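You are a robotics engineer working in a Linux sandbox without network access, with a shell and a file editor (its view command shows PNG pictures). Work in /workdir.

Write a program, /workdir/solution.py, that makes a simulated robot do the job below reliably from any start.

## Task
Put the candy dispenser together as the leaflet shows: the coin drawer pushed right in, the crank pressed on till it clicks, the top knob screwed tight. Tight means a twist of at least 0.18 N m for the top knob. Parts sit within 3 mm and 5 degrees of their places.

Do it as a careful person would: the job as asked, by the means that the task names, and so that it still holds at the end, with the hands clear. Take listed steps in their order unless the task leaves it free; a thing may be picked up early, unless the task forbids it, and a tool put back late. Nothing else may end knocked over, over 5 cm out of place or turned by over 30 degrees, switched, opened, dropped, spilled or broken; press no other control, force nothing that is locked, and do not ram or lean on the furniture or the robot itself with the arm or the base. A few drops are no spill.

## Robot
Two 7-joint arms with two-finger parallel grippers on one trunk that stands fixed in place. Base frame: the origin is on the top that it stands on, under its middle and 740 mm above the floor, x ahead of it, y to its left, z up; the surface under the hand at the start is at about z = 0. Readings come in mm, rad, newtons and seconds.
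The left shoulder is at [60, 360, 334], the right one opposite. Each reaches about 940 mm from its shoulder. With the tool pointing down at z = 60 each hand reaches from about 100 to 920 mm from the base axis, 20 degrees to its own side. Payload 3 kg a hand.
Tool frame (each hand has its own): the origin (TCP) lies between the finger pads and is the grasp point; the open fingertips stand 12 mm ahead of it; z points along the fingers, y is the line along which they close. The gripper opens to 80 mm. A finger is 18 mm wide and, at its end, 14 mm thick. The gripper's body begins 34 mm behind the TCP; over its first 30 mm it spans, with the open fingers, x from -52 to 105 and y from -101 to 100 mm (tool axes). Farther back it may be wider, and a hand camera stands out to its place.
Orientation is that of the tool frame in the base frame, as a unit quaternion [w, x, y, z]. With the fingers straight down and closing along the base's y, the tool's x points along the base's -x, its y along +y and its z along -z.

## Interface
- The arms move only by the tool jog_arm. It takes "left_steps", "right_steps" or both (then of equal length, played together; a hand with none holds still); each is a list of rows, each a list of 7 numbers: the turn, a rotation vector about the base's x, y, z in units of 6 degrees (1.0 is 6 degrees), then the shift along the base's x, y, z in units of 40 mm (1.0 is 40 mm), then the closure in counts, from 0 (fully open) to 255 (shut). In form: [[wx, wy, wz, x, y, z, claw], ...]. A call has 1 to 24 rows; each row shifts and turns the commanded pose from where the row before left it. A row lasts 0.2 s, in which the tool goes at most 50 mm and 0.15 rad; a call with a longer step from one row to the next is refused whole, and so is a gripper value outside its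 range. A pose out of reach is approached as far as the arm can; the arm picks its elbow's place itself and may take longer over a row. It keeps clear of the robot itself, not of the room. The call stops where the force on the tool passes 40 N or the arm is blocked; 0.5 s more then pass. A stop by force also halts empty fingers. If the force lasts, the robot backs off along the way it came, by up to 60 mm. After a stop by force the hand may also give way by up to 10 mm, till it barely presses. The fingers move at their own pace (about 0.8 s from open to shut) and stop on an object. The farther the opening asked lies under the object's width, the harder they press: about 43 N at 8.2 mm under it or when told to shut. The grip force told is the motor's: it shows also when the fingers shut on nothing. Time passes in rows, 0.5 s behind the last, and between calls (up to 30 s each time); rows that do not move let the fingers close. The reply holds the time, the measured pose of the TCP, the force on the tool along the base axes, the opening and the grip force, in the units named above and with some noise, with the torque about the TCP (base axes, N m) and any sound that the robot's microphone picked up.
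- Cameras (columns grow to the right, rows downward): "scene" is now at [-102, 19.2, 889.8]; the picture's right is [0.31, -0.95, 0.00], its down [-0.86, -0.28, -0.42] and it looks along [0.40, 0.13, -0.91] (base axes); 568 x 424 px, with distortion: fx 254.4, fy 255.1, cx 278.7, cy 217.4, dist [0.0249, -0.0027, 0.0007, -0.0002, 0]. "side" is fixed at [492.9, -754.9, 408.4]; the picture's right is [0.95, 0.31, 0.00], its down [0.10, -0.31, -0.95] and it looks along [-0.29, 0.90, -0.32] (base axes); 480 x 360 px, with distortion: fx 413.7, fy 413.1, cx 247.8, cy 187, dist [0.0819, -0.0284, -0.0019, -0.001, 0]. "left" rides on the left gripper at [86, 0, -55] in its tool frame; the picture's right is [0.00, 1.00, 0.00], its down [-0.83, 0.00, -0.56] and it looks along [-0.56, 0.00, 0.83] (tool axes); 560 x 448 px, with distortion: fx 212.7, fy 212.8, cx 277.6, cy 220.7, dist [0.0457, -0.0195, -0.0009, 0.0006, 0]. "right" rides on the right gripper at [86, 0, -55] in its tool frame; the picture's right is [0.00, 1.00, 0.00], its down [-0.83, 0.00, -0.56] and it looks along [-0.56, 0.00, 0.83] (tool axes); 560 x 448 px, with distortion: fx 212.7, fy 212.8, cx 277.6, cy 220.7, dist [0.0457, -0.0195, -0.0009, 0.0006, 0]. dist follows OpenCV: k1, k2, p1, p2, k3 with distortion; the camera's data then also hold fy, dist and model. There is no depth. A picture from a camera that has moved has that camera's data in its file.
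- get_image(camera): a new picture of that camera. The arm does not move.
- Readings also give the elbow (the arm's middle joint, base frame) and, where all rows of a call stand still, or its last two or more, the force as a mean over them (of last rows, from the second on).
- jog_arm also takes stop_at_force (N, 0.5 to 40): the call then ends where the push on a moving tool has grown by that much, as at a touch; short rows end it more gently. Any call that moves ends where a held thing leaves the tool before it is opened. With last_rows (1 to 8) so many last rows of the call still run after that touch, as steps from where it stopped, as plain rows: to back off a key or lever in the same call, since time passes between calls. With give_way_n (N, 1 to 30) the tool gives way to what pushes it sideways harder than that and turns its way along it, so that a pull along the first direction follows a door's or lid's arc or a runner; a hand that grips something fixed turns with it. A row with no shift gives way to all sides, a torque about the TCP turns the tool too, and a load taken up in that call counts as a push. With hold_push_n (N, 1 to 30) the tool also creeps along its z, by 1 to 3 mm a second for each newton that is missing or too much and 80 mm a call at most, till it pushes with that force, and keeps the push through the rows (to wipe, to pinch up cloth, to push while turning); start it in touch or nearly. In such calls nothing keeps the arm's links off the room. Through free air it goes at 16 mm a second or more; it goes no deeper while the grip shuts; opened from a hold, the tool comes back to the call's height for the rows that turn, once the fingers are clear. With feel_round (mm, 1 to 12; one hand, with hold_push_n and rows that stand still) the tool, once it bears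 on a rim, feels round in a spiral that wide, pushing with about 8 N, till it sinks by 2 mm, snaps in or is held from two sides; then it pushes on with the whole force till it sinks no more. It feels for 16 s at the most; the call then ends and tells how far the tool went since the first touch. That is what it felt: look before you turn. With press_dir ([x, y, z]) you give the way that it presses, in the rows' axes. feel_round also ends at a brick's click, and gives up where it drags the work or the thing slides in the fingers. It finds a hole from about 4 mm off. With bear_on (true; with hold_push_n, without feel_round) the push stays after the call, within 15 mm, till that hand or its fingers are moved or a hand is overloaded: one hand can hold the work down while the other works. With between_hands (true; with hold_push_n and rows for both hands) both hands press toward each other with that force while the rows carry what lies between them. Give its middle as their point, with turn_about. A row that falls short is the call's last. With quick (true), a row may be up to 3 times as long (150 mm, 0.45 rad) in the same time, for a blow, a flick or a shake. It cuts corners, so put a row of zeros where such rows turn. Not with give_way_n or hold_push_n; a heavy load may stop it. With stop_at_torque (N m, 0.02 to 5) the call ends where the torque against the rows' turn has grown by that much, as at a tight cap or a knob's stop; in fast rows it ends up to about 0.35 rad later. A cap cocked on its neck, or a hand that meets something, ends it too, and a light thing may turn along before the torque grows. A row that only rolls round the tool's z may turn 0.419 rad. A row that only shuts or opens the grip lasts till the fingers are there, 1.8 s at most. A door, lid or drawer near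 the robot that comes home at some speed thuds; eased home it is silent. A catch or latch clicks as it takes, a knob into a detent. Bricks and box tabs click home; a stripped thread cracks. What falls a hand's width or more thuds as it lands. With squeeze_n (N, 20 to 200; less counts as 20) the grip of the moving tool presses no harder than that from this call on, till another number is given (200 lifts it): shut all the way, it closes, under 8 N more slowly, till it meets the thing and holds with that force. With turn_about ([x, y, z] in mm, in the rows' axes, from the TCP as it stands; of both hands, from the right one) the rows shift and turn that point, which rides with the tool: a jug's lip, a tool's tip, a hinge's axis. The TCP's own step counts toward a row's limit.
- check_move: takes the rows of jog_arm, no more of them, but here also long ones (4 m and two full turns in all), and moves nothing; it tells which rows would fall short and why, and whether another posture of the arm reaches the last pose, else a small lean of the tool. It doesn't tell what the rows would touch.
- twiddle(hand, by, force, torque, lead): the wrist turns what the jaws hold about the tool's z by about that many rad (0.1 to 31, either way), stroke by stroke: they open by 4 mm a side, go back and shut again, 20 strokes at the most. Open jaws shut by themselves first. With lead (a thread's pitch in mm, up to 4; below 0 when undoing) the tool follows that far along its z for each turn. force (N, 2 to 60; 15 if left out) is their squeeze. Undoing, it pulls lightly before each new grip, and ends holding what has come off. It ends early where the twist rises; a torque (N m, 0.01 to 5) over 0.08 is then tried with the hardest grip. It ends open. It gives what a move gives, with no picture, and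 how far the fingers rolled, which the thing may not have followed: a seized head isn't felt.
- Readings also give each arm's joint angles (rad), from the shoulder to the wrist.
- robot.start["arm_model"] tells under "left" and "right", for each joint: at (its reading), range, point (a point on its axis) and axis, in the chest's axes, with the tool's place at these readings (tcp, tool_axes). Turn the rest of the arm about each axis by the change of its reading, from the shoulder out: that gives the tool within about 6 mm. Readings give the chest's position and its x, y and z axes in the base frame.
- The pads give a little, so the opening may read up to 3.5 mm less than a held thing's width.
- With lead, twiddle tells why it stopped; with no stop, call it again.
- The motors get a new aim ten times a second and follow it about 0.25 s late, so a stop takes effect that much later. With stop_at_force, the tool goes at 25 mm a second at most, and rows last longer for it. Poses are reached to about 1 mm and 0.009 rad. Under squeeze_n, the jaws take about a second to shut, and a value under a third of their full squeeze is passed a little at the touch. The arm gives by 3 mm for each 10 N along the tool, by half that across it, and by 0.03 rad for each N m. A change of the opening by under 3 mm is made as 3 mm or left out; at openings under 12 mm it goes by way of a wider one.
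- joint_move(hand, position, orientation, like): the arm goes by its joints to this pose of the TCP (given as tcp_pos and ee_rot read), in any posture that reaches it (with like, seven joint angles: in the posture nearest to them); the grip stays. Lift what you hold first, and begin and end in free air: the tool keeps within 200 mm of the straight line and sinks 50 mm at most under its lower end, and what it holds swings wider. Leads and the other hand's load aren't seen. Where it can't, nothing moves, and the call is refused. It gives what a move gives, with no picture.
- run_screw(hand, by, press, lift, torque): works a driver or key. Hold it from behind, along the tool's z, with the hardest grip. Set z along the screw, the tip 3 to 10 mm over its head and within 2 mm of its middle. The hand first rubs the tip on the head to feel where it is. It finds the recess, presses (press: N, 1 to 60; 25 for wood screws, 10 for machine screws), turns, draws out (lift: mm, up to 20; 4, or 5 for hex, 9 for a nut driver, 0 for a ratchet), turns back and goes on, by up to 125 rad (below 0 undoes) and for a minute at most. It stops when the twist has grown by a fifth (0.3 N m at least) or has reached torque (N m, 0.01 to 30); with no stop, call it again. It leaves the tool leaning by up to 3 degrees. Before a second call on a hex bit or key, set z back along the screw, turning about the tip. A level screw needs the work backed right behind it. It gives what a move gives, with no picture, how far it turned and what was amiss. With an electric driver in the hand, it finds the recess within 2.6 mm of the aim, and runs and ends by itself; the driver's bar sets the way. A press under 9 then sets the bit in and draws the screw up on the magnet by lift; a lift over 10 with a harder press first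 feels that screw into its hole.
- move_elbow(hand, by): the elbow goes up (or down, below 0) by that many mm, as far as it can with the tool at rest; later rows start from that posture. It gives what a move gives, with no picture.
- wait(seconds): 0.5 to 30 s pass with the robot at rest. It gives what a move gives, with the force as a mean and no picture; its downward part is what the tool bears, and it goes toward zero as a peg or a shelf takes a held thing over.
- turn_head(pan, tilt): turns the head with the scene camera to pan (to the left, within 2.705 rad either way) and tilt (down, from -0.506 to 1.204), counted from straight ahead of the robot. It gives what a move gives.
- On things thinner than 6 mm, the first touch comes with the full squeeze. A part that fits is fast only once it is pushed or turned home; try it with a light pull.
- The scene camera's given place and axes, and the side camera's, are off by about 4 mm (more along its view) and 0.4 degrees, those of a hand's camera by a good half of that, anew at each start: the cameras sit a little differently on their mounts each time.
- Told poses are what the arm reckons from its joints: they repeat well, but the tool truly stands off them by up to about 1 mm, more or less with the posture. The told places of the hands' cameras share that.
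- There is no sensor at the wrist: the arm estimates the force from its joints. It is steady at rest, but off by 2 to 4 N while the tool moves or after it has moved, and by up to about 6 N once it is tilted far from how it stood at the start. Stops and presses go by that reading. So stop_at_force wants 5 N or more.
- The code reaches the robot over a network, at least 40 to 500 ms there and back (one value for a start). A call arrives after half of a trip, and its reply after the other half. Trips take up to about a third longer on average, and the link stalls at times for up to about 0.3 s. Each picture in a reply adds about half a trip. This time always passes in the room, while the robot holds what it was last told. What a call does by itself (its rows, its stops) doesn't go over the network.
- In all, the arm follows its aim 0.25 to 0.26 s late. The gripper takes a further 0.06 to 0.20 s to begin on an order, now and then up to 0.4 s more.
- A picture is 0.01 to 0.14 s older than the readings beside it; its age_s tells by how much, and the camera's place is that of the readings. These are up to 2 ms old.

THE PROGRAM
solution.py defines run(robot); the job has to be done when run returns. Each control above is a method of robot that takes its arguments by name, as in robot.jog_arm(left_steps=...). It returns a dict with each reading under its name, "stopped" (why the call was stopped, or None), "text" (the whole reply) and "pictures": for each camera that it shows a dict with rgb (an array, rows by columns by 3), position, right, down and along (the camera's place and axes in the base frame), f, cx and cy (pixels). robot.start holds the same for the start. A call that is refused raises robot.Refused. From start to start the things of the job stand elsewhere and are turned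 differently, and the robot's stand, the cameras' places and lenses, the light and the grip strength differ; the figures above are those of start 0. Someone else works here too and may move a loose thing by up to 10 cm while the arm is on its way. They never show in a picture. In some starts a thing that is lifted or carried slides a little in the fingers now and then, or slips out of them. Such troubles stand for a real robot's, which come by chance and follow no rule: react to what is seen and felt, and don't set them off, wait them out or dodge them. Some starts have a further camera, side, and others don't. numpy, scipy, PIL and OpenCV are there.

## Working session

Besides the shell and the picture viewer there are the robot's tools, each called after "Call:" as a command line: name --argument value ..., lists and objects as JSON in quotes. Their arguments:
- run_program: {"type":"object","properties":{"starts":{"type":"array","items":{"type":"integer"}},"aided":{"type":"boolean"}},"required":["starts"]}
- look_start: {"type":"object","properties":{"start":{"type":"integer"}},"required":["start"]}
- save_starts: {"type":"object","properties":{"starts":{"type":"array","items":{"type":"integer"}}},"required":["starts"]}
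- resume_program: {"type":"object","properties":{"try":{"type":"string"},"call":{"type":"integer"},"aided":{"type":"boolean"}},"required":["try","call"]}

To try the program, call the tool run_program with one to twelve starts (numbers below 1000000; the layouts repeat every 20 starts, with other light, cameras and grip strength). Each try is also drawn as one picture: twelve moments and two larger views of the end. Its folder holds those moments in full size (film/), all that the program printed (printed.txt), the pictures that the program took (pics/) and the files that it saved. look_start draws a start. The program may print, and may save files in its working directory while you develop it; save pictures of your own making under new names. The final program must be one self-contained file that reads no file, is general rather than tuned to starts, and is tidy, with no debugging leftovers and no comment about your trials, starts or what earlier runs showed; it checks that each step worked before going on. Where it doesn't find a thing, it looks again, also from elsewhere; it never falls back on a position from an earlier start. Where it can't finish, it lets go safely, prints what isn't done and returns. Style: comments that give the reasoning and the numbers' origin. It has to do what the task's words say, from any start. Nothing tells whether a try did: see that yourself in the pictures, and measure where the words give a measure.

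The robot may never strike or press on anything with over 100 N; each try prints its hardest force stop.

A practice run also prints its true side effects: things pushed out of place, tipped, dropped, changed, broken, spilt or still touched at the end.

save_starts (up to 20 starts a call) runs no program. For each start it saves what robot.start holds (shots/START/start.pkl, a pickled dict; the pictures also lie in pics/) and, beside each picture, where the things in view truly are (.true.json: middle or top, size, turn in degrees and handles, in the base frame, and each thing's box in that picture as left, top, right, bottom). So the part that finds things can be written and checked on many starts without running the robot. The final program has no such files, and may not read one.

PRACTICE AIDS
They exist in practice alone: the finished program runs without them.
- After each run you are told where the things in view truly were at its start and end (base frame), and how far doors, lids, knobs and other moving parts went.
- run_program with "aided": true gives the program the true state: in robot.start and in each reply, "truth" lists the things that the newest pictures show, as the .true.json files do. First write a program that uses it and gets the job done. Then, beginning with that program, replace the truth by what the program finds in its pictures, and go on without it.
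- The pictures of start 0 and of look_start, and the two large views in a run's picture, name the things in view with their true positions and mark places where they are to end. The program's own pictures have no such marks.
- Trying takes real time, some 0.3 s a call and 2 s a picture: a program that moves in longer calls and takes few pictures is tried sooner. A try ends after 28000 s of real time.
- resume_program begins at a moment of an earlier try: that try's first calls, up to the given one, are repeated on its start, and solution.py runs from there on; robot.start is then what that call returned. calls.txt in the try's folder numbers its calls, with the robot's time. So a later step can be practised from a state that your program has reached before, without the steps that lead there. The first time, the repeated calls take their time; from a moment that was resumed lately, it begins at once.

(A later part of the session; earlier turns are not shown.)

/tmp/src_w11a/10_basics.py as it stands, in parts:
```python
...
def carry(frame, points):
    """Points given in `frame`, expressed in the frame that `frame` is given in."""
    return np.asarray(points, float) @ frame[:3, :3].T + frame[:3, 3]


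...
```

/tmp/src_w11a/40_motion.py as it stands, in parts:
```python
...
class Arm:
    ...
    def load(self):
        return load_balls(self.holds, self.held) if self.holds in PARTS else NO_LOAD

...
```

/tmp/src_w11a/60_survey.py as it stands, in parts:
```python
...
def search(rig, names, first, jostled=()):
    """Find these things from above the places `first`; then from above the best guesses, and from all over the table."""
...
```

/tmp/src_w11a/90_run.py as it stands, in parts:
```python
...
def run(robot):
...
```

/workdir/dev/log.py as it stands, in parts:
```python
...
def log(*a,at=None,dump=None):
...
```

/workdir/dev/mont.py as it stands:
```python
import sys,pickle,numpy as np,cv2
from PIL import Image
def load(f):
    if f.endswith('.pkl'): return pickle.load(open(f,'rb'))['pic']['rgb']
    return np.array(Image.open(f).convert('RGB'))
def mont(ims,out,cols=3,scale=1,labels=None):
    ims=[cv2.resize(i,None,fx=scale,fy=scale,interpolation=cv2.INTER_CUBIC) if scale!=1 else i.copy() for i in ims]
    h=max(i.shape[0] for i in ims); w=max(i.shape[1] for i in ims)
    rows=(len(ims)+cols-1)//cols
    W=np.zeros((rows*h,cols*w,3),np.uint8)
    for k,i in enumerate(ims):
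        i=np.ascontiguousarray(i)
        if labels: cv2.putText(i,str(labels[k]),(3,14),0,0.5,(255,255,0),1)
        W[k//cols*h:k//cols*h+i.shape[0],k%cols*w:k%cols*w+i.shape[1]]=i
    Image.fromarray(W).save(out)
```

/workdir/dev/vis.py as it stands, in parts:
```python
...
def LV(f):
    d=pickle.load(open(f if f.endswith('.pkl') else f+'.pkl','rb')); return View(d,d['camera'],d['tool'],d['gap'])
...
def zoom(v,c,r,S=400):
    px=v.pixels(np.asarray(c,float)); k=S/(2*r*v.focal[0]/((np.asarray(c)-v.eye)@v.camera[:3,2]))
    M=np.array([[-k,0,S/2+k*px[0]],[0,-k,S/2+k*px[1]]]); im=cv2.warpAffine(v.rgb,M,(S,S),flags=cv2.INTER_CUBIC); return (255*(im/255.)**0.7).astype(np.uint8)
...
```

```bash
cd /workdir && cat dev/vis.py && cat src/20_edges.py
```

```text
import sys,glob,pickle,json; sys.path.insert(0,'/workdir/dev')
from mont import mont
for _f in sorted(glob.glob('/workdir/src/*.py')): exec(compile(open(_f).read(),_f,'exec'))
np.set_printoptions(precision=2,suppress=True,linewidth=200)
def draw(view,shape,frame,size=None,scale=4,hide=True,flip=True,extra=()):
    e=shape(carry(inverse(frame),view.eye),frame[2,:3]).placed(frame)
    if hide: e=e.only(~view.hidden(e.point))
    px=view.pixels(e.point); px=px[view.inside(px)]
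    if len(px)==0: px=np.array([view.centre])
    c=(px.min(0)+px.max(0))/2; r=max((px.max(0)-px.min(0)).max()/2*1.2,20)
    S=size or int(2*r*scale); s=S/(2*r)
    M=np.array([[s,0,S/2-s*c[0]],[0,s,S/2-s*c[1]]])
    im=cv2.warpAffine(view.rgb,M,(S,S),flags=cv2.INTER_CUBIC)
    for p in px@M[:,:2].T+M[:,2]: cv2.circle(im,(int(p[0]*16),int(p[1]*16)),16,(0,255,255),-1,cv2.LINE_AA,4)
    return im[::-1,::-1].copy() if flip else im
def told(pic): return pose(pic['position'],Rotation.from_matrix(np.array([pic['right'],pic['down'],pic['along']]).T).as_matrix())
def LV(f):
    d=pickle.load(open(f if f.endswith('.pkl') else f+'.pkl','rb')); return View(d,d['camera'],d['tool'],d['gap'])
def plane(v,o,a,b,ar,br,s,grid=None):
    u=np.arange(ar[0],ar[1],s); w=np.arange(br[1],br[0],-s)
    P=np.asarray(o,float)+u[None,:,None]*np.asarray(a,float)+w[:,None,None]*np.asarray(b,float)
    m=v.pixels(P).astype(np.float32)
    im=cv2.remap(v.rgb,m[...,0],m[...,1],cv2.INTER_CUBIC)
    im=(255*(im/255.)**0.6).astype(np.uint8)
    if grid:
        ov=im.copy()
        for g in np.arange(np.ceil(ar[0]/grid)*grid,ar[1],grid):
            X=int(round((g-ar[0])/s)); cv2.line(ov,(X,0),(X,im.shape[0]),(0,255,255),1)
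        for g in np.arange(np.ceil(br[0]/grid)*grid,br[1],grid):
            Y=int(round((br[1]-g)/s)); cv2.line(ov,(0,Y),(im.shape[1],Y),(0,255,255),1)
        im=cv2.addWeighted(im,0.75,ov,0.25,0)
        for g in np.arange(np.ceil(ar[0]/grid/2)*grid*2,ar[1],grid*2): cv2.putText(im,'%g'%g,(int((g-ar[0])/s)-8,im.shape[0]-4),0,0.35,(255,255,0),1)
        for g in np.arange(np.ceil(br[0]/grid/2)*grid*2,br[1],grid*2): cv2.putText(im,'%g'%g,(0,int((br[1]-g)/s)+4),0,0.35,(255,255,0),1)
    return im
def side(v,c,ar,br,s,grid=5):
    d=np.asarray(c,float)-v.eye; a=level(bearing(d)-math.pi/2); return plane(v,c,a,UP,ar,br,s,grid)
def zoom(v,c,r,S=400):
    px=v.pixels(np.asarray(c,float)); k=S/(2*r*v.focal[0]/((np.asarray(c)-v.eye)@v.camera[:3,2]))
    M=np.array([[-k,0,S/2+k*px[0]],[0,-k,S/2+k*px[1]]]); im=cv2.warpAffine(v.rgb,M,(S,S),flags=cv2.INTER_CUBIC); return (255*(im/255.)**0.7).astype(np.uint8)
def log(*a,at=None):
    if VERB: print('   ',*['%.2f'%x if isinstance(x,(float,np.floating)) else x for x in a],flush=True)
import os; VERB=os.environ.get('V')


# ---------------------------------------------------------------------------
# Measuring in pictures: a model's edges are laid on the picture and pulled onto it
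# ---------------------------------------------------------------------------

# How red, green and blue change from the inner side of an edge to its outer side.
DARK = (0.33, 0.34, 0.33)      # a dark thing on lighter ground
LIGHT = (-0.33, -0.34, -0.33)
BLACK = (-0.5, 1.3, -0.5)      # black plastic on the green table, and not its own glossy rims
RED = (-0.5, 0.5, 0.0)
YELLOW = (-0.4, -0.1, 0.5)
METAL = (-0.9, 0.8, -0.2)      # a face that mirrors the room, beside the green of the table
GREY = (-1.7, 2.1, -0.55)      # the same by hue alone, where highlights would mislead
ANY = (0.0, 0.0, 0.0)          # a change of any kind


class Edges:
    """Sample points on a thing's edges, in its own frame.

    `out` points from the inner side across the edge. `faces` holds the normals
    of the two faces that meet there. An outline edge counts only where just one
    of them is turned to the camera, a crease wherever one is.
    """

    FIELDS = ("point", "along", "out", "colour", "faces", "crease")

    def __init__(self, point, along, out, colour, faces, crease):
        count = len(point)
        self.point = np.asarray(point, float)
        self.along, self.out, self.colour = (
            np.broadcast_to(np.asarray(item, float), (count, 3)) for item in (along, out, colour))
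        self.faces = np.broadcast_to(np.asarray(faces, float), (count, 2, 3))
        self.crease = np.broadcast_to(crease, (count,))

    def __add__(self, other):
        return Edges(*(np.concatenate([getattr(self, name), getattr(other, name)]) for name in self.FIELDS))

    def only(self, keep):
        return Edges(*(getattr(self, name)[keep] for name in self.FIELDS))

    def placed(self, frame):
        rotation = frame[:3, :3].T
        return Edges(carry(frame, self.point), self.along @ rotation, self.out @ rotation,
                     self.colour, self.faces @ rotation, self.crease)

    def facing(self, eye):
        """Those that show from `eye`; outline edges get the `out` that leaves the thing."""
        lit = np.einsum("nfk,nk->nf", self.faces, eye - self.point) > 0
        outline = lit[:, 0] != lit[:, 1]
        out = np.where(self.crease[:, None], self.out, self.faces.sum(1))
        edges = Edges(self.point, self.along, out, self.colour, self.faces, self.crease)
        return edges.only(np.where(self.crease, lit.any(1), outline))


def join(parts):
    parts = list(parts)
    return sum(parts[1:], parts[0])


def line(start, end, face, out, colour, crease=True, step=2.0):
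    """A straight edge of the face with normal `face`, whose neighbour has the normal `out`."""
    start, end = np.asarray(start, float), np.asarray(end, float)
    count = max(2, round(np.linalg.norm(end - start) / step))
    share = (np.arange(count)[:, None] + 0.5) / count
    faces = (face, face) if crease else (face, out)
    return Edges(start + share * (end - start), unit(end - start), out, colour, faces, crease)


def circle(radius, z, colour, crease=True, inner=False, top=True, span=(0.0, 2 * math.pi), step=3.0):
    """The rim of a level face round the z axis; `inner` if the face lies outside it."""
    count = max(round((span[1] - span[0]) * radius / step), round((span[1] - span[0]) * 2.5), 2)
    angle = span[0] + (span[1] - span[0]) * (np.arange(count) + 0.5) / count
    radial = np.stack([np.cos(angle), np.sin(angle), 0 * angle], 1)
    out = -radial if inner else radial
    face = np.broadcast_to(UP if top else -UP, out.shape)
    return Edges(radius * radial + z * UP, np.cross(UP, radial), out, colour,
                 np.stack([face, face if crease else out], 1), crease)


def box_outline(low, high, colour, trim=1.0):
    """The twelve edges of a box, as outline edges, without their last `trim` mm."""
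    axes, bounds, parts = np.eye(3), np.array([low, high], float), []
    for k in range(3):
        i, j = (k + 1) % 3, (k + 2) % 3
        for a in (0, 1):
            for b in (0, 1):
                foot = axes[i] * bounds[a, i] + axes[j] * bounds[b, j]
                parts.append(line(foot + axes[k] * (low[k] + trim), foot + axes[k] * (high[k] - trim),
                                  axes[i] * (2 * a - 1), axes[j] * (2 * b - 1), colour, crease=False))
    return join(parts)


def swell(edges, eye, radius):
    """The outline that shows once these outline edges are rounded with that radius."""
    normal = unit(np.cross(edges.along, eye - edges.point))
    normal *= np.where((normal * edges.out).sum(1) < 0, -1.0, 1.0)[:, None]
    return Edges(edges.point + radius * normal, edges.along, normal, edges.colour, edges.faces, edges.crease)


def rounded_box(low, high, radius, eye, colour):
    core = box_outline(np.array(low) + radius, np.array(high) - radius, colour, trim=0.0)
    return swell(core.facing(eye), eye, radius)


def shaft(start, end, radius, eye, colour, step=2.0):
    """The two sides of a cylinder."""
    across = unit(np.cross(np.subtract(end, start), eye - start))
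    return join(swell(line(start, end, across, side * across, colour, step=step), eye, radius) for side in (-1, 1))


def ball(centre, radius, eye, colour, count=90):
    """The outline of a sphere."""
    way = unit(eye - centre)
    near = min(radius / np.linalg.norm(eye - centre), 0.99)
    first = unit(np.cross(way, np.eye(3)[np.argmin(np.abs(way))]))
    angle = np.linspace(0.0, 2 * math.pi, count, endpoint=False)[:, None]
    out = np.cos(angle) * first + np.sin(angle) * np.cross(way, first)
    return Edges(centre + radius * (near * way + math.sqrt(1 - near ** 2) * out), np.cross(way, out), out,
                 colour, (way, way), True)


def sheen(core, radius, span, eye, up):
    """Where chrome, rounded about the edges `core`, turns from mirroring the room to mirroring the table.

    Its true outline cannot be seen: that mirrors the very green that lies behind it.
    """
    angle = np.linspace(0.0, span, 25)[None, :, None]
    normal = np.cos(angle) * core.faces[:, :1] + np.sin(angle) * core.faces[:, 1:]
    sight = unit(eye - core.point)
    seen = np.maximum((normal * sight[:, None]).sum(2), 0.0)
    rise = 2 * seen * (normal @ up) - (sight @ up)[:, None] + 0.08   # of the mirrored ray, over the table's edge
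    row, k = np.nonzero((rise[:, :-1] > 0) != (rise[:, 1:] > 0))
    onward = normal[row, k + 1] - normal[row, k]
    border = unit(normal[row, k] + onward * (rise[row, k] / (rise[row, k] - rise[row, k + 1]))[:, None])
    return Edges(core.point[row] + radius * border, core.along[row], unit(onward) * np.sign(rise[row, k])[:, None],
                 GREY, np.stack([border, border], 1), True)


def panel(corners, face, colour, step=2.0):
    """The border of a convex flat patch, without the last millimetre at its corners."""
    corners, parts = np.array(corners, float), []
    for start, end in zip(corners, np.roll(corners, -1, 0)):
        along = unit(end - start)
        out = np.cross(along, face)
        out *= np.sign(out @ (start - corners.mean(0)))
        parts.append(line(start + along, end - along, face, out, colour, step=step))
    return join(parts)


def behind_box(points, eye, low, high):
    """Which of the points a box hides from `eye`."""
    way = eye - points
    way = np.where(np.abs(way) < 1e-9, 1e-9, way)
    first, second = (np.asarray(low) - points) / way, (np.asarray(high) - points) / way
    enter, leave = np.minimum(first, second).max(1), np.maximum(first, second).min(1)
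    return (enter < leave) & (leave > 0.01) & (enter < 1)


def behind_drum(points, eye, radius, bottom, top):
    """Which of the points an upright cylinder round the z axis hides from `eye`."""
    way = eye - points
    rise = np.where(np.abs(way[:, 2]) < 1e-9, 1e-9, way[:, 2])
    ends = np.stack([(bottom - points[:, 2]) / rise, (top - points[:, 2]) / rise])
    enter, leave = np.maximum(ends.min(0), 0.01), np.minimum(ends.max(0), 1.0)
    nearest = -(points[:, :2] * way[:, :2]).sum(1) / np.maximum((way[:, :2] ** 2).sum(1), 1e-9)
    share = np.clip(nearest, enter, leave)
    return (enter < leave) & (np.linalg.norm(points[:, :2] + share[:, None] * way[:, :2], axis=1) < radius)


def behind_balls(points, eye, balls):
    """Which of the points any of the balls (rows of x, y, z, radius) hides from `eye`."""
    way, to_ball = points - eye, balls[:, :3] - eye
    along, square = way @ to_ball.T, (way ** 2).sum(1)[:, None]
    share = np.clip(along / square, 0.0, 1.0)
    return (share * (share * square - 2 * along) + (to_ball ** 2).sum(1) < balls[:, 3] ** 2).any(1)


class View:
    """A picture with its lens and the pose of its camera (x right, y down, z ahead)."""

    def __init__(self, picture, camera, tool=None, gap=None):
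        self.rgb = picture["rgb"]
        self.smooth = cv2.GaussianBlur(self.rgb.astype(np.float32), (0, 0), 0.6)
        self.focal = np.array([picture["f"], picture.get("fy", picture["f"])])
        self.centre = np.array([picture["cx"], picture["cy"]])
        self.dist = np.array(picture.get("dist", [0.0] * 5), float)
        self.camera, self.tool, self.gap = camera, tool, gap
        self.blocked = []   # further things in the way: functions of (points, eye)

    @property
    def eye(self):
        return self.camera[:3, 3]

    def pixels(self, points):
        """Where the points show; far outside the picture for those beside or behind the camera."""
        local = (np.asarray(points, float) - self.eye) @ self.camera[:3, :3]
        depth = np.maximum(local[..., 2], 1e-3)
        x, y = local[..., 0] / depth, local[..., 1] / depth
        square = np.minimum(x * x + y * y, 3.2)   # the lens's polynomial holds only to the corners
        k1, k2, p1, p2, k3 = self.dist
        gain = 1 + square * (k1 + square * (k2 + square * k3))
        flat = np.stack([x * gain + 2 * p1 * x * y + p2 * (square + 2 * x * x),
                         y * gain + p1 * (square + 2 * y * y) + 2 * p2 * x * y], -1)
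        return np.clip(flat * self.focal + self.centre, -2e4, 2e4)

    def inside(self, pixels, border=3):
        height, width = self.rgb.shape[:2]
        return ((pixels >= border) & (pixels < [width - border, height - border])).all(-1)

    def sample(self, pixels, image=None):
        grid = np.asarray(pixels, np.float32)
        return cv2.remap(self.smooth if image is None else image, grid[..., 0], grid[..., 1],
                         cv2.INTER_LINEAR, borderMode=cv2.BORDER_REPLICATE)

    def hidden(self, points, margin=1.0):
        """Which of the points lie behind the camera's own hand or another known thing."""
        result = np.zeros(len(points), bool)
        if self.tool is not None:
            to_tool = inverse(self.tool)
            local, eye = carry(to_tool, points), carry(to_tool, self.eye)
            for low, high in hand_boxes(self.gap):
                result |= behind_box(local, eye, low - margin, high + margin)
        for blocks in self.blocked:
            result |= blocks(points, self.eye)
        return result

    def past(self, balls):
        """The same view, with these balls in the way as well."""
        view = copy.copy(self)
        view.blocked = self.blocked + [lambda points, eye: behind_balls(points, eye, balls)]
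        return view

    def normals(self, edges):
        """The pixels of the edge points, and the unit vectors across the edges there, outwards."""
        pixels = self.pixels(edges.point)
        along = unit(self.pixels(edges.point + 0.1 * edges.along) - pixels)
        across = np.stack([along[:, 1], -along[:, 0]], 1)
        outward = ((self.pixels(edges.point + 0.1 * edges.out) - pixels) * across).sum(1)
        return pixels, across * np.where(outward < 0, -1.0, 1.0)[:, None]

    def find_edges(self, pixels, across, colour, reach):
        """For each point, how many pixels off the edge lies (within `reach`), and its contrast."""
        steps = np.arange(-reach - 1.0, reach + 1.01, 0.5)
        along = across[:, ::-1] * [1.0, -1.0]
        grid = pixels[:, None] + steps[None, :, None] * across[:, None]
        profile = sum(self.sample(grid + side * along[:, None]) for side in (-1.0, 0.0, 1.0)) / 3
        slope = profile[:, 2:] - profile[:, :-2]
        strength = np.where(colour.any(1)[:, None], np.einsum("nsk,nk->ns", slope, colour),
                            np.linalg.norm(slope, axis=2) / math.sqrt(3))
        middle = strength[:, 1:-1]
        peak = (middle >= strength[:, :-2]) & (middle >= strength[:, 2:])
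        # Of two edges of like contrast, the nearer one is taken.
        best = np.argmax(np.where(peak, middle, 0.0) * (1 - 0.5 * (steps[2:-2] / reach) ** 2), 1)
        rows = np.arange(len(pixels))
        before, top, after = (strength[rows, best + k] for k in range(3))
        vertex = 0.25 * (before - after) / np.minimum(before - 2 * top + after, -1e-6)
        return steps[best + 2] + np.clip(vertex, -0.5, 0.5), np.where(peak[rows, best], np.maximum(top, 0), 0.0)


class Fit:
    """A fitted pose. `support` is the share of the edge points in view that lie on an edge."""

    def __init__(self, frame, support, count):
        self.frame, self.support, self.count = frame, support, count


def fit(views, shape, guess, spread, reach=(6, 4, 2.5, 1.5, 1.5), faint=6.0):
    """The pose near `guess` at which the edges of `shape` lie best on those in the views.

    shape(eye, up) gives the edges that show from a point, both in the thing's own frame.
    `spread` is how far the guess may be off: three shifts and three turns along its
    own axes, 0 for what is known. `reach` is the width of the search in each round,
    in pixels, and `faint` the contrast below which an edge counts for less.
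    """
    spread = np.maximum(np.asarray(spread, float), 1e-6)
    change, support, count = np.zeros(6), 0.0, 0
    for width in reach:
        frame = nudged(guess, change)
        slopes, offsets, trust = [], [], []
        for view in views:
            local = shape(carry(inverse(frame), view.eye), frame[2, :3])
            edges = local.placed(frame)
            keep = view.inside(view.pixels(edges.point)) & ~view.hidden(edges.point)
            if not keep.any():
                continue
            local, edges = local.only(keep), edges.only(keep)
            pixels, across = view.normals(edges)
            offset, contrast = view.find_edges(pixels, across, edges.colour, width)
            moves = [view.pixels(carry(nudged(guess, change + 1e-3 * step), local.point)) - pixels
                     for step in np.eye(6)]
            slopes.append(np.stack([(move * across).sum(1) / 1e-3 for move in moves], 1))
            offsets.append(offset)
            trust.append(np.minimum(contrast / faint, 1.0) ** 2)
        if not slopes:
            return Fit(frame, 0.0, 0)
        slopes, offsets, trust = np.concatenate(slopes), np.concatenate(offsets), np.concatenate(trust)
        step = np.zeros(6)
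        for scale in np.geomspace(width, max(width / 5, 0.35), 6):
            # Neighbouring points share their errors, so each counts as good to a pixel only.
            weight = trust / (1 + ((offsets - slopes @ step) / scale) ** 2) ** 2
            step = np.linalg.solve((slopes.T * weight) @ slopes + np.diag(spread ** -2.0),
                                   (slopes.T * weight) @ offsets - change / spread ** 2)
        change += step
        support = float(np.mean(trust * (np.abs(offsets - slopes @ step) < 0.8)))
        count = len(offsets)
    return Fit(nudged(guess, change), support, count)


def best_fit(views, shape, guess, spread, apart_by=3.0, **options):
    """The best of several fits that begin round the guess: a small thing's edges are easily mistaken."""
    starts = [np.zeros(3)] + [apart_by * level(k * 60 * DEG) for k in range(6)]
    return max((fit(views, shape, shifted(guess, start), spread, **options) for start in starts),
               key=lambda found: found.support)


# ---------------------------------------------------------------------------
# The hand's own shape, and where its camera truly sits
# ---------------------------------------------------------------------------

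# The hand camera in the tool frame, as the robot tells it on average.
MOUNT = pose([85.6, 0.0, -54.6], np.array([[0.0, -0.8273, -0.5618], [1.0, 0.0, 0.0], [0.0, -0.5618, 0.8273]]))


def hand_boxes(gap):
    """The body and the fingers as they show to the hand's camera: boxes in the tool frame."""
    boxes = [(np.array([-21.0, -102.0, -100.0]), np.array([21.0, 102.0, -34.0]))]
    for inner, outer, back, front in ((0.0, 15.0, -6.0, 10.5), (8.0, 21.0, -14.0, -6.0), (12.0, 27.0, -34.0, -14.0)):
        for side in (-1, 1):
            near, far = sorted((side * (gap / 2 + inner), side * (gap / 2 + outer)))
            boxes.append((np.array([-9.0, near, back]), np.array([9.0, far, front])))
    return boxes


def finger_edges(gap):
    """The edges of both fingers that face the camera, as measured in pictures of the hand."""
    parts = []
    for side in (-1, 1):
        def edge(start, end, out, colour, step):
            start, end = ((x, side * (gap / 2 + y), z) for x, y, z in (start, end))
            return line(start, end, (1.0, 0.0, 0.0), unit([out[0], side * out[1], out[2]]), colour, step=step)

        parts += [
            edge((8.8, 9.5, -3.9), (8.8, 9.5, 8.6), (0, 1, 0), DARK, 0.5),       # black pad against white finger
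            edge((8.8, 14.6, -3.9), (8.8, 14.6, 8.6), (0, 1, 0), ANY, 1.0),      # the finger's outer side
            edge((8.8, 2.0, 10.03), (8.8, 8.0, 10.03), (0, 0, 1), DARK, 0.5),    # the pad's end
            edge((8.8, 10.5, 10.14), (8.8, 13.5, 10.14), (0, 0, 1), ANY, 0.5),   # the finger's end
            edge((7.5, 8.49, -5.03), (-7.5, 8.49, -5.03), (0, 1, -1), DARK, 0.7),   # the pad's back
            edge((9.0, 16.9, -6.94), (10.3, 24.84, -20.89), (0, 1, 1), ANY, 1.0),   # the slant above it
            edge((10.5, 25.42, -23.44), (10.5, 25.42, -29.44), (0, 1, 0), ANY, 1.0),
        ]
    return join(parts)


def true_mount(picture, gap):
    """The camera's pose in the tool frame, from where the open fingers show in its picture.

    The told mount is off by a few mm, which is more than the parts' play.
    """
    view, edges = View(picture, MOUNT), finger_edges(gap)
    fits = [fit([view], lambda eye, up: edges, pose([0.0, y, z]), [2, 2, 2, 0.004, 0.004, 0.004], faint=15.0)
            for y in (-2.5, 0.0, 2.5) for z in (-2.5, 0.0, 2.5)]
    best = max(fits, key=lambda found: found.support)
    return Fit(inverse(best.frame) @ MOUNT, best.support, best.count)
```

```bash
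cd /workdir && cat > /tmp/k1.py <<'E'
exec(open('dev/vis.py').read())
ims=[]
def z(run,n,r=28):
    d=pickle.load(open(f'runs/{run}/v{n:03d}.pkl','rb')); v=LV(f'runs/{run}/v{n:03d}')
    t=d['T'].get('knob'); print(run,n,t and {k:t[k] for k in t if k not in('name','box')})
    c=t['centre'] if t else carry(d['places']['base'],[0,0,265])
    im=zoom(v,c,r,300); cv2.putText(im,f'{run[-3:]} v{n}',(4,16),0,0.5,(255,255,0),1); ims.append(im)
for n in (89,92,96,108,94,100): z('047_start151',n)
for n in (73,74,75,77): z('047_start157',n)
def zz(run,n):
    d=pickle.load(open(f'runs/{run}/v{n:03d}.pkl','rb')); v=LV(f'runs/{run}/v{n:03d}')
    im=zoom(v,carry(d['places']['base'],[0,0,270]),35,300); cv2.putText(im,f'{run[-3:]} v{n}',(4,16),0,0.5,(255,255,0),1); ims.append(im)
zz('047_start157',78); zz('047_start157',79)
cv2.imwrite('/tmp/k1.png',np.vstack([np.hstack(ims[i:i+4]) for i in (0,4,8)])[...,::-1])
E
python3 /tmp/k1.py
```

```text
047_start151 89 {'centre': [291.0, -30.0, 13.0], 'size': [28.0, 28.0, 25.0], 'yaw': 50.0, 'tilt': 0, 'foot_top_z': [0.0, 25.0]}
047_start151 92 {'centre': [161.0, 136.0, 13.0], 'size': [28.0, 28.0, 25.0], 'yaw': 87.0, 'tilt': 180, 'foot_top_z': [0.0, 25.0]}
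047_start151 96 {'centre': [153.0, 133.0, 13.0], 'size': [28.0, 28.0, 25.0], 'yaw': -101.0, 'tilt': 180, 'foot_top_z': [0.0, 25.0]}
047_start151 108 {'centre': [529.0, 151.0, 13.0], 'size': [28.0, 28.0, 25.0], 'yaw': -4.0, 'tilt': 180, 'foot_top_z': [0.0, 25.0]}
047_start151 94 {'centre': [311.0, 288.0, 300.0], 'size': [28.0, 28.0, 25.0], 'yaw': 48.0, 'tilt': 180, 'foot_top_z': [287.0, 313.0]}
047_start151 100 {'centre': [294.0, 287.0, 294.0], 'size': [28.0, 28.0, 25.0], 'yaw': -130.0, 'tilt': 158, 'foot_top_z': [277.0, 312.0]}
047_start157 73 {'centre': [560.0, 510.0, 13.0], 'size': [28.0, 28.0, 25.0], 'yaw': -169.0, 'tilt': 0, 'foot_top_z': [0.0, 25.0]}
047_start157 74 {'centre': [572.0, 122.0, 300.0], 'size': [28.0, 28.0, 25.0], 'yaw': 146.0, 'tilt': 0, 'foot_top_z': [288.0, 313.0]}
047_start157 75 {'centre': [470.0, 149.0, 301.0], 'size': [28.0, 28.0, 25.0], 'yaw': 146.0, 'tilt': 1, 'foot_top_z': [288.0, 313.0]}
047_start157 77 {'centre': [468.0, 139.0, 300.0], 'size': [28.0, 28.0, 25.0], 'yaw': 146.0, 'tilt': 9, 'foot_top_z': [285.0, 315.0]}
```

View /tmp/k1.png

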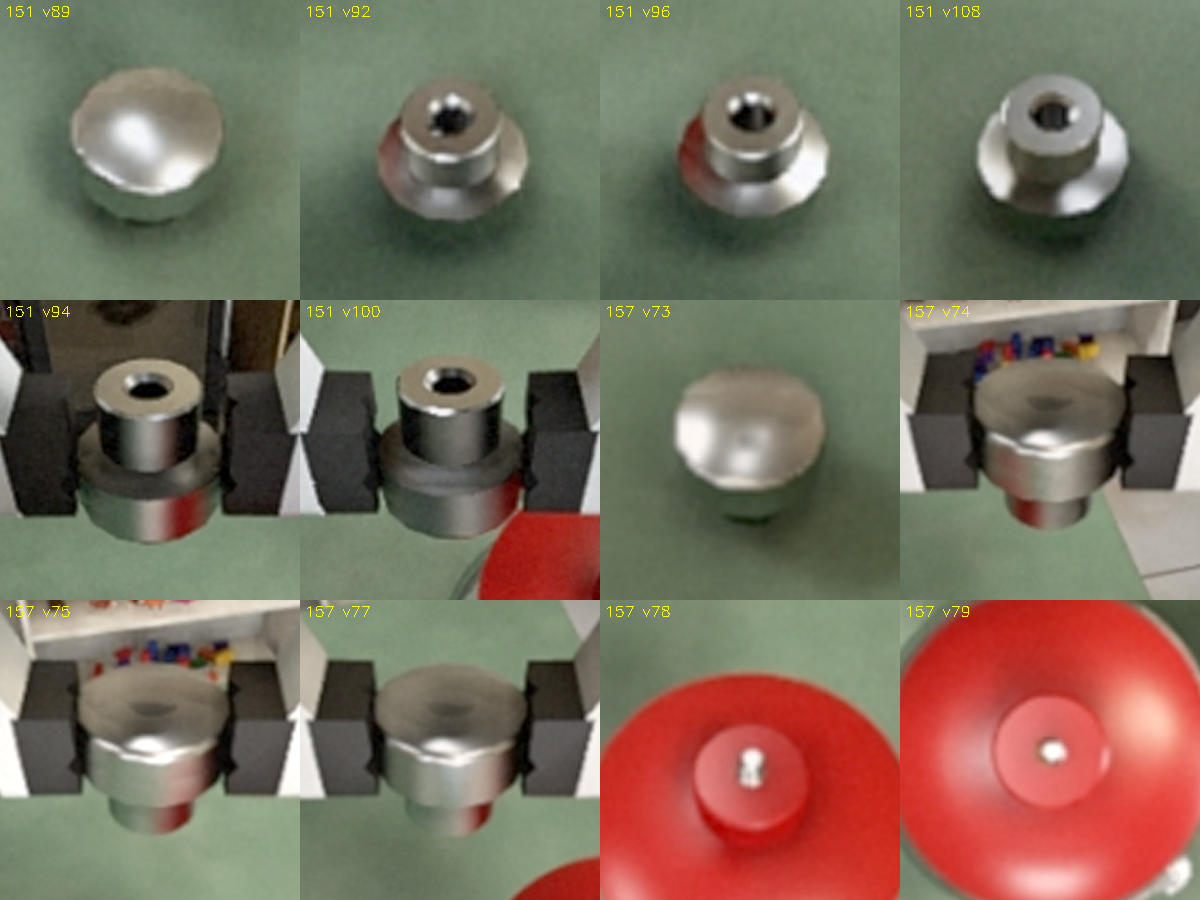

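```bash
cd /workdir && grep -n "" runs/047_start152/log.txt | sed -n '/STEP putting on the coin/,$p' | cut -c1-200 | head -34; cat > /tmp/k2.py <<'E'
exec(open('dev/vis.py').read())
ims=[]
for n in range(17,29):
    d=pickle.load(open(f'runs/047_start152/v{n:03d}.pkl','rb')); t=d['T'].get('drawer')
    print(n,t and {k:t[k] for k in t if k not in('name','box')}, d['camera'][:3,3])
    if t and len(ims)<3:
        v=LV(f'runs/047_start152/v{n:03d}'); ims.append(zoom(v,t['centre'],120,400))
print(d['table'])
cv2.imwrite('/tmp/k1.png',np.hstack(ims)[...,::-1])
E
python3 /tmp/k2.py
```

```text
36: 145/ 68 v10 STEP putting on the coin drawer
37: 159/ 75 v10 take drawer left lean 51 cost 4.44
38: 161/ 75 v11 find drawer 0.85 | true-est [ 1.8 -2.2  0. ] yaw -3
39: 161/ 76 v11 find globe 0.04 | true-est [ 11.  -22.    0.5]
40: 165/ 76 v12 lying drawer 0.85 168 | true-est [-0.4 -0.2 -0. ] yaw 0
41: 186/ 76 v12 laid drawer 0 lean 51 short 14.13 | true-est [-3.   3.9  0. ] yaw -0
42: 198/ 77 v12 take drawer right lean 45 cost 2.00
43: 200/ 77 v13 find drawer 0.86 | true-est [ 4.  -0.1  0. ] yaw -0
44: 204/ 78 v14 lying drawer 0.00 171 | true-est [19.1 83.3 -0. ] yaw -1
45: 204/ 78 v14 find drawer 0.78 | true-est [1.  1.9 0. ] yaw 1
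46: 204/ 78 v14 SETBACK the coin drawer has been moved [d01]
47: 217/ 79 v15 find dome 0.88 | true-est [1. 1. 0.]
48: 217/ 80 v15 find wheel 0.81 | true-est [1. 3. 0.] yaw -2
49: 217/ 83 v15 find drawer 0.90 | true-est [-1.   0.9  0. ] yaw 1
50: 230/ 89 v15 take drawer left lean 51 cost 3.47
51: 231/ 90 v16 find drawer 0.88 | true-est [ 0.  -4.1  0. ] yaw 1
52: 235/ 90 v17 lying drawer 0.81 168 | true-est [-0.8 -1.1  0. ] yaw 1
53: 246/ 90 v17    > stopped in row 10 (left hand): the held thing left the tool; the commanded pose is now the measured one
54: 246/ 90 v17 SETBACK it slipped out of the fingers [d02]
55: 255/ 91 v18 find dome 0.84 | true-est [ 1. -2.  0.]
56: 255/ 93 v18 find drawer 0.38 | true-est [-2.2 -2.2  0. ] yaw 8
57: 265/ 94 v20 find dome 0.91 | true-est [-2.  1.  0.]
58: 265/ 96 v20 find drawer 0.36 | true-est [0.  1.9 0. ] yaw -2
59: 280/ 98 v22 find dome 0.91 | true-est [-2.  1.  0.]
60: 280/101 v22 find drawer 0.34 | true-est [0.  1.9 0. ] yaw -2
61: 297/103 v24 find dome 0.91 | true-est [1. 1. 0.]
62: 297/106 v24 find drawer 0.33 | true-est [0.  1.9 0. ] yaw -2
63: 310/108 v26 find dome 0.92 | true-est [-2.  1.  0.]
64: 310/111 v26 find drawer 0.31 | true-est [0.  4.9 0. ] yaw -2
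65: 325/113 v28 find dome 0.92 | true-est [-2.  1.  0.]
66: 325/117 v28 find drawer 0.33 | true-est [0.  1.9 0. ] yaw -2
67: 325/117 v28 SETBACK the coin drawer is not to be found [d03]
68: 352/120 v33 find dome 0.91 | true-est [1. 1. 0.]
69: 352/123 v33 find drawer 0.33 | true-est [0.  1.9 0. ] yaw -2
17 {'centre': [274.0, 577.0, 11.0], 'size': [68.0, 81.0, 22.0], 'yaw': 31.0, 'tilt': 0, 'foot_top_z': [0.0, 22.0]} [251.59 613.   160.76]
18 {'centre': [248.0, 623.0, 11.0], 'size': [68.0, 81.0, 22.0], 'yaw': 28.0, 'tilt': 0, 'foot_top_z': [0.0, 22.0]} [222.63 664.42 446.23]
19 {'centre': [248.0, 623.0, 11.0], 'size': [68.0, 81.0, 22.0], 'yaw': 28.0, 'tilt': 0, 'foot_top_z': [0.0, 22.0]} [ 379.83 -469.59  450.1 ]
20 {'centre': [248.0, 623.0, 11.0], 'size': [68.0, 81.0, 22.0], 'yaw': 28.0, 'tilt': 0, 'foot_top_z': [0.0, 22.0]} [377.98 470.66 445.87]
21 {'centre': [248.0, 623.0, 11.0], 'size': [68.0, 81.0, 22.0], 'yaw': 28.0, 'tilt': 0, 'foot_top_z': [0.0, 22.0]} [378.37 150.52 446.42]
22 {'centre': [248.0, 623.0, 11.0], 'size': [68.0, 81.0, 22.0], 'yaw': 28.0, 'tilt': 0, 'foot_top_z': [0.0, 22.0]} [ 379.27 -149.33  449.97]
23 {'centre': [248.0, 623.0, 11.0], 'size': [68.0, 81.0, 22.0], 'yaw': 28.0, 'tilt': 0, 'foot_top_z': [0.0, 22.0]} [ 229.65 -189.08  450.32]
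24 {'centre': [248.0, 623.0, 11.0], 'size': [68.0, 81.0, 22.0], 'yaw': 28.0, 'tilt': 0, 'foot_top_z': [0.0, 22.0]} [229.82 191.74 446.2 ]
25 {'centre': [248.0, 623.0, 11.0], 'size': [68.0, 81.0, 22.0], 'yaw': 28.0, 'tilt': 0, 'foot_top_z': [0.0, 22.0]} [558.66 302.12 445.92]
26 {'centre': [248.0, 623.0, 11.0], 'size': [68.0, 81.0, 22.0], 'yaw': 28.0, 'tilt': 0, 'foot_top_z': [0.0, 22.0]} [ 558.5  -299.27  449.53]
27 {'centre': [248.0, 623.0, 11.0], 'size': [68.0, 81.0, 22.0], 'yaw': 28.0, 'tilt': 0, 'foot_top_z': [0.0, 22.0]} [198.85 601.11 446.03]
28 {'centre': [248.0, 623.0, 11.0], 'size': [68.0, 81.0, 22.0], 'yaw': 28.0, 'tilt': 0, 'foot_top_z': [0.0, 22.0]} [ 199.94 -599.29  449.6 ]
[[ 702.  318.]
 [ 693.  642.]
 [ 486.  645.]
 [ -60.  645.]
 [ -60. -549.]
 [ 675. -549.]
 [ 702. -102.]]
```

View /tmp/k1.png

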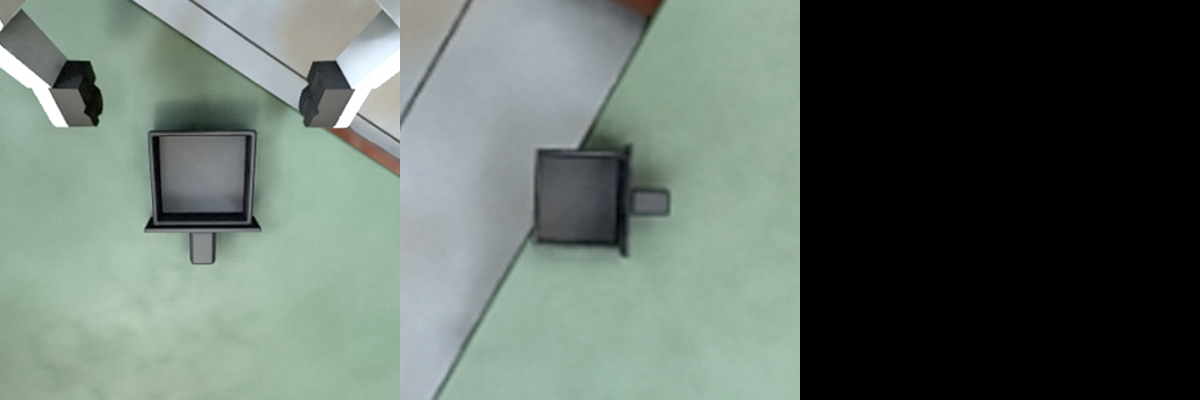

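```bash
cd /workdir && cat > /tmp/sl.py <<'E'
import glob,pickle,re,os
tot=0;takes=0
for r in sorted(glob.glob('runs/0[2-4]*_start*')):
    if r[5:8] in('039','040','041','042','044','045','046') or int(r[5:8])<28: continue
    f=r+'/log.txt' if os.path.exists(r+'/log.txt') else r+'/printed.txt'
    if not os.path.exists(f): continue
    L=open(f).read().split('\n')
    if not any('looking over' in l for l in L): continue
    tot+=1; name=None
    for i,l in enumerate(L):
        m=re.search(r'v(\d+) take (\w+)',l)
        if m: name=m.group(2); takes+=1
        if 'SETBACK' in l and ('slipped' in l or 'left the tool' in l):
            v=int(re.search(r' v(\d+)',l).group(1)); t=None
            for n in range(v+1,v+12):
                try: d=pickle.load(open(f'{r}/v{n:03d}.pkl','rb'))
                except: continue
                if name in d['T']: t=d['T'][name]; break
            thud=any('thud' in x for x in L[max(i-3,0):i+2])
            print(r[5:],name,'thud' if thud else '    ',t and (t['centre'],t['tilt']))
print(tot,takes)
E
python3 /tmp/sl.py
```

```text
028_start116 crank      ([92.0, -186.0, 9.0], 101)
034_start103 globe      ([383.0, 298.0, 58.0], 108)
034_start104 globe thud ([411.0, 1541.0, -683.0], 107)
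037_start121 wheel      ([266.0, 196.0, 11.0], 0)
037_start121 globe thud ([336.0, -91.0, 65.0], 42)
037_start123 drawer      ([177.0, 560.0, 11.0], 0)
037_start137 crank thud ([286.0, -312.0, 9.0], 90)
043_start141 drawer      ([147.0, 565.0, 11.0], 0)
043_start141 crank thud ([487.0, -148.0, 13.0], 124)
043_start148 drawer      ([520.0, 458.0, 11.0], 0)
043_start149 crank      ([310.0, -275.0, 9.0], 101)
047_start150 ring      ([412.0, -3.0, 6.0], 0)
047_start150 knob thud ([228.0, -242.0, 13.0], 0)
047_start151 gasket thud ([462.0, 60.0, 13.0], 9)
047_start151 dome      ([341.0, 426.0, 14.0], 0)
047_start151 knob thud ([161.0, 136.0, 13.0], 180)
047_start152 drawer      ([248.0, 623.0, 11.0], 0)
047_start155 globe thud ([215.0, -141.0, 179.0], 0)
36 362
```

```bash
cd /workdir && for s in 155 156; do echo == $s; grep -n "" runs/047_start$s/log.txt | sed -n '/STEP putting on the globe$/,/STEP putting on the dome/p' | cut -c1-230 | head -60; done; grep -n -B3 -A3 "did not get" runs/047_start155/log.txt | cut -c1-250
```

```text
== 155
128: 742/172 v50 STEP putting on the globe
129: 746/173 v50 take globe left lean 0 cost 0.21
130: 748/173 v51 find globe 0.76 | true-est [2.  2.  0.5]
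131: 752/173 v52 lying globe 0.49 384 | true-est [0.8 0.6 0.5]
132: 776/174 v54 base 0.50 762 | true-est [ 1.2 -0.1 -0.1] yaw -0
133: 776/174 v54 rod [ 0.1 -0.5  0. ] 0.70 47
134: 776/174 v54 in hand globe 67.30 (0.41, 363, array([-0.2,  0.1,  0.3]), array([-0. , -0.1, -0. ])) (0.35, 360, array([-1.5, -0.3, -1.6]), array([-0.3,  1.2,  0. ])) | true-est [ 1.4 -0.8 -0.2]
135: 782/175 v55 base 0.46 318 | true-est [ 1.2 -0.2  0.1] yaw 0
136: 782/175 v55 in hand globe 67.30 (0.34, 362, array([ 0.2,  0. , -0.3]), array([-0. ,  0.1, -0. ])) (0.29, 359, array([-1.5, -0.4, -1.4]), array([-0.2,  1.3,  0. ])) | true-est [ 0.3 -0.9  0.6]
137: 790/175 v55 down 7.52 | true-est [ 1.2 -0.9  0.5]
138: 790/175 v55 SETBACK it stopped short of its seat [d02]
139: 804/176 v57 base 0.71 584 | true-est [ 1.3 -0.6 -0.3] yaw -0
140: 804/176 v57 rod [ 0.3  0.4 -0. ] 0.62 72
141: 804/176 v57 in hand globe 67.30 (0.3, 363, array([0. , 0. , 0.4]), array([-0. , -0.3,  0. ])) (0.3, 358, array([-2.1,  0.4,  0.2]), array([ 0.3,  1.4, -0. ])) | true-est [ 1.4 -0.1  0.5]
142: 810/176 v58 base 0.99 156 | true-est [ 1.1 -0.3  0.2] yaw 0
143: 810/177 v58 in hand globe 67.30 (0.33, 363, array([ 0.9, -0.1,  0.2]), array([-0.1, -0.6,  0. ])) (0.28, 367, array([ 0.2, -0.1,  7.9]), array([-0.2,  0.2,  0. ])) | true-est [ 0.5 -0.1  0.1]
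144: 816/177 v58 down 6.60 | true-est [ 0.9 -0.2  0.4]
145: 816/177 v58 SETBACK it stopped short of its seat [d03]
146: 831/177 v58 laid globe 0 lean 1 short 1.07 | true-est [0.8 1.6 0.5]
147: 840/179 v58 take globe left lean 0 cost 0.20
148: 842/179 v59 find globe 0.76 | true-est [0.8 2.6 0.5]
149: 846/179 v60 lying globe 0.49 387 | true-est [0.6 1.  0.5]
150: 872/180 v62 base 0.70 595 | true-est [ 1.3 -0.5 -0.2] yaw -0
151: 872/180 v62 rod [ 0.  -0.3  0. ] 0.80 82
152: 872/180 v62 in hand globe 66.10 (0.28, 356, array([-1.5, -0.1,  2. ]), array([0.1, 0.4, 0. ])) (0.29, 356, array([0.6, 0. , 4. ]), array([ 0. , -1.6, -0. ])) | true-est [ 1.4 -0.  -3.4]
153: 878/180 v63 base 1.00 156 | true-est [ 0.9 -0.1  0.2] yaw 0
154: 878/180 v63 in hand globe 66.10 (0.23, 356, array([ 0.2, -0.1,  0.5]), array([-0.1, -0.3,  0. ])) (0.35, 356, array([2. , 0.1, 2.3]), array([-0.2, -1.6, -0. ])) | true-est [ 1.1 -0.3 -1.6]
155: 884/180 v63 down 8.51 | true-est [ 1.2 -0.4 -1.5]
156: 884/180 v63 SETBACK it stopped short of its seat [d04]
157: 888/181 v63    > heard: thud
158: 888/181 v63    > stopped in row 8 (left hand): the held thing left the tool; the commanded pose is now the measured one
159: 888/181 v63 SETBACK it slipped out of the fingers [d05]
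160: 895/181 v64 seated globe [-0.8 -1.5 -3.6] [-1.1  0.5  0. ] 0.33 392 | true-est [ 0.8 -0.1  0. ]
161: 895/181 v64 STEP putting on the top ring
162: 900/183 v64 take ring left lean 0 cost 0.44
163: 902/183 v65 find ring 0.95 | true-est [1.  0.  0.5]
164: 905/183 v66 lying ring 0.82 157 | true-est [ 1.  -0.4  0.5]
165: 926/185 v68 base 0.42 925 | true-est [ 1.5 -0.2 -0.3] yaw -1
166: 926/185 v68 rod [ 0.6  0.4 -0. ] 0.69 88
167: 926/185 v68 in hand ring 6.10 (0.47, 107, array([ 0.2,  0. , -0.4]), array([ 0.2, -0.3,  0. ])) (0.48, 106, array([ 0.5,  0.4, -0.8]), array([ 0.2, -0.1,  0.1])) | true-est [ 1.7 -0.4  1.1]
168: 931/185 v69 in hand ring 6.10 (0.41, 107, array([0.1, 0. , 0.1]), array([0.1, 0.2, 0. ])) (0.4, 106, array([ 0.3,  0.4, -0.2]), array([0.1, 0.4, 0. ])) | true-est [0.7 0.  0.2]
169: 941/185 v69 down 0.00 | true-est [1.6 0.2 0.1]
170: 945/185 v70 seated ring [-0.2 -0.5  0. ] [ 0.1 -0.   0. ] 0.89 157 | true-est [ 2.4 -0.2  0. ]
171: 947/185 v70 STEP putting on the dome
== 156
107: 607/ 89 v44 STEP putting on the globe
108: 611/ 90 v44 take globe right lean 0 cost 0.26
109: 613/ 90 v45 find globe 0.86 | true-est [ 2.  -2.   0.5]
110: 616/ 91 v46 lying globe 0.56 382 | true-est [ 0.3 -0.9  0.5]
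111: 637/ 91 v48 base 0.50 780 | true-est [-0.5  0.7  0. ] yaw 0
112: 637/ 91 v48 rod [ 0.3  0.1 -0. ] 0.54 88
113: 637/ 92 v48 in hand globe 66.60 (0.37, 359, array([-0.3, -0.2, -0.2]), array([ 0.1,  0.2, -0. ])) (0.38, 360, array([-0.3, -0.2, -0.3]), array([ 0. ,  0.2, -0. ])) | true-est [ 1.  -0.6 -0.7]
114: 643/ 92 v49 base 0.94 156 | true-est [-0.1  0.2  0.2] yaw 1
115: 643/ 92 v49 in hand globe 66.60 (0.39, 359, array([ 0.2,  0. , -0.1]), array([-0. , -0.2,  0. ])) (0.4, 358, array([ 0.1,  0.1, -0.1]), array([ 0. , -0.2,  0. ])) | true-est [ 0.4 -0.3  0.1]
116: 651/ 92 v49 down 5.08 | true-est [ 0.6 -0.6 -0. ]
117: 651/ 92 v49 SETBACK it stopped short of its seat [d02]
118: 661/ 92 v51 base 0.52 774 | true-est [-0.2  0.6 -0.2] yaw 0
119: 661/ 92 v51 rod [ 0.4  0.  -0. ] 0.69 88
120: 661/ 93 v51 in hand globe 66.60 (0.37, 360, array([-0.2, -0.1,  0.1]), array([-0. ,  0.4, -0. ])) (0.36, 359, array([-0.2, -0.1,  0.1]), array([-0.1,  0.4, -0. ])) | true-est [ 0.8 -0.1  0.1]
121: 666/ 93 v52 base 0.95 157 | true-est [-0.2  0.3  0.2] yaw 1
122: 666/ 93 v52 in hand globe 66.60 (0.37, 359, array([ 0.2,  0.1, -0.2]), array([ 0.1, -0.1, -0. ])) (0.38, 359, array([ 0.2,  0.2, -0.2]), array([ 0.1, -0.1,  0. ])) | true-est [ 0.2  0.  -0.2]
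123: 673/ 93 v52 down 5.33 | true-est [ 1.4 -1.  -0.3]
124: 673/ 93 v52 SETBACK it stopped short of its seat [d03]
125: 686/ 93 v52 laid globe 0 lean 0 short 0.64 | true-est [ 1.3 -0.9  0.5]
126: 695/ 95 v52 take globe right lean 0 cost 0.21
127: 697/ 95 v53 find globe 0.85 | true-est [2.3 0.1 0.5]
128: 700/ 95 v54 lying globe 0.55 383 | true-est [ 0.9 -0.8  0.5]
129: 725/ 96 v56 base 0.53 795 | true-est [-0.2 -0.7  0.1] yaw 1
130: 725/ 96 v56 rod [-0.2 -0.2  0. ] 0.77 88
131: 725/ 96 v56 in hand globe 66.80 (0.43, 360, array([-0.6,  0.1,  0.3]), array([ 0.3,  0.4, -0. ])) (0.41, 360, array([ 0.1, -0.1,  1.5]), array([ 0.2, -0.2,  0. ])) | true-est [ 0.2 -0.1  0.7]
132: 731/ 97 v57 base 0.40 320 | true-est [-0.1 -1.2 -0.1] yaw 1
133: 731/ 97 v57 in hand globe 66.80 (0.36, 361, array([ 0.2,  0. , -0.4]), array([ 0.1, -0.1, -0. ])) (0.36, 361, array([ 0.2,  0.1, -0.4]), array([ 0.1, -0.1, -0. ])) | true-est [ 0.7 -0.4  0.8]
134: 736/ 97 v57 down 0.00 | true-est [ 0.8 -0.7  0.3]
135: 740/ 97 v58 seated globe [-0.3 -0.  -0.4] [ 0.3  0.1 -0. ] 0.40 384 | true-est [ 0.8 -1.4  0. ]
136: 742/ 97 v58 STEP putting on the top ring
137: 756/ 99 v58 take ring left lean 0 cost 0.26
138: 758/ 99 v59 find ring 0.95 | true-est [1.  0.  0.5]
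139: 762/ 99 v60 lying ring 0.94 157 | true-est [ 0.2 -0.4  0.5]
140: 781/100 v62 base 0.64 780 | true-est [-0.2 -0.5 -0.2] yaw 1
141: 781/100 v62 rod [ 0.2  0.3 -0. ] 0.87 88
142: 781/100 v62 in hand ring 6.50 (0.65, 107, array([ 0.4, -0.1,  0.4]), array([-0.2, -0.4, -0. ])) (0.66, 107, array([ 0.6, -0.4,  0.2]), array([-0.2, -0.2, -0.1])) | true-est [-0.1 -1.  -0. ]
143: 786/100 v63 in hand ring 6.50 (0.61, 107, array([-0. , -0.1,  0.1]), array([-0.1,  0. , -0. ])) (0.61, 107, array([ 0. , -0.1, -0. ]), array([-0.1,  0. , -0. ])) | true-est [ 0.1 -0.3  0.5]
144: 794/100 v63 down 0.00 | true-est [-0.5 -0.3  0.2]
145: 798/100 v64 seated ring [-0.1  0.8 -0.4] [-0.2 -0.5 -0. ] 0.77 157 | true-est [-0.3  0.3  0. ]
146: 800/100 v64 STEP putting on the dome
19-  27/ 58 v4 station [ 250.6 -165.1] 75 ['ring'] 2.00 inf
20-  27/ 65 v4 station [ 210. -175.] 60 ['ring'] 2.20 7.30
21-  69/ 66 v5 base 0.94 385 | true-est [ 1.4 -0.3  0.5] yaw 1
22:  99/ 66 v5 SETBACK the left hand did not get where it was sent [d01]
23- 112/ 67 v6 find base 0.94 | true-est [0. 4. 0.] yaw 104
24- 112/ 68 v6 find guard 0.90 | true-est [2. 5. 0.] yaw -0
25- 112/ 68 v6 find gasket 0.90 | true-est [3.  2.  0.3]
```

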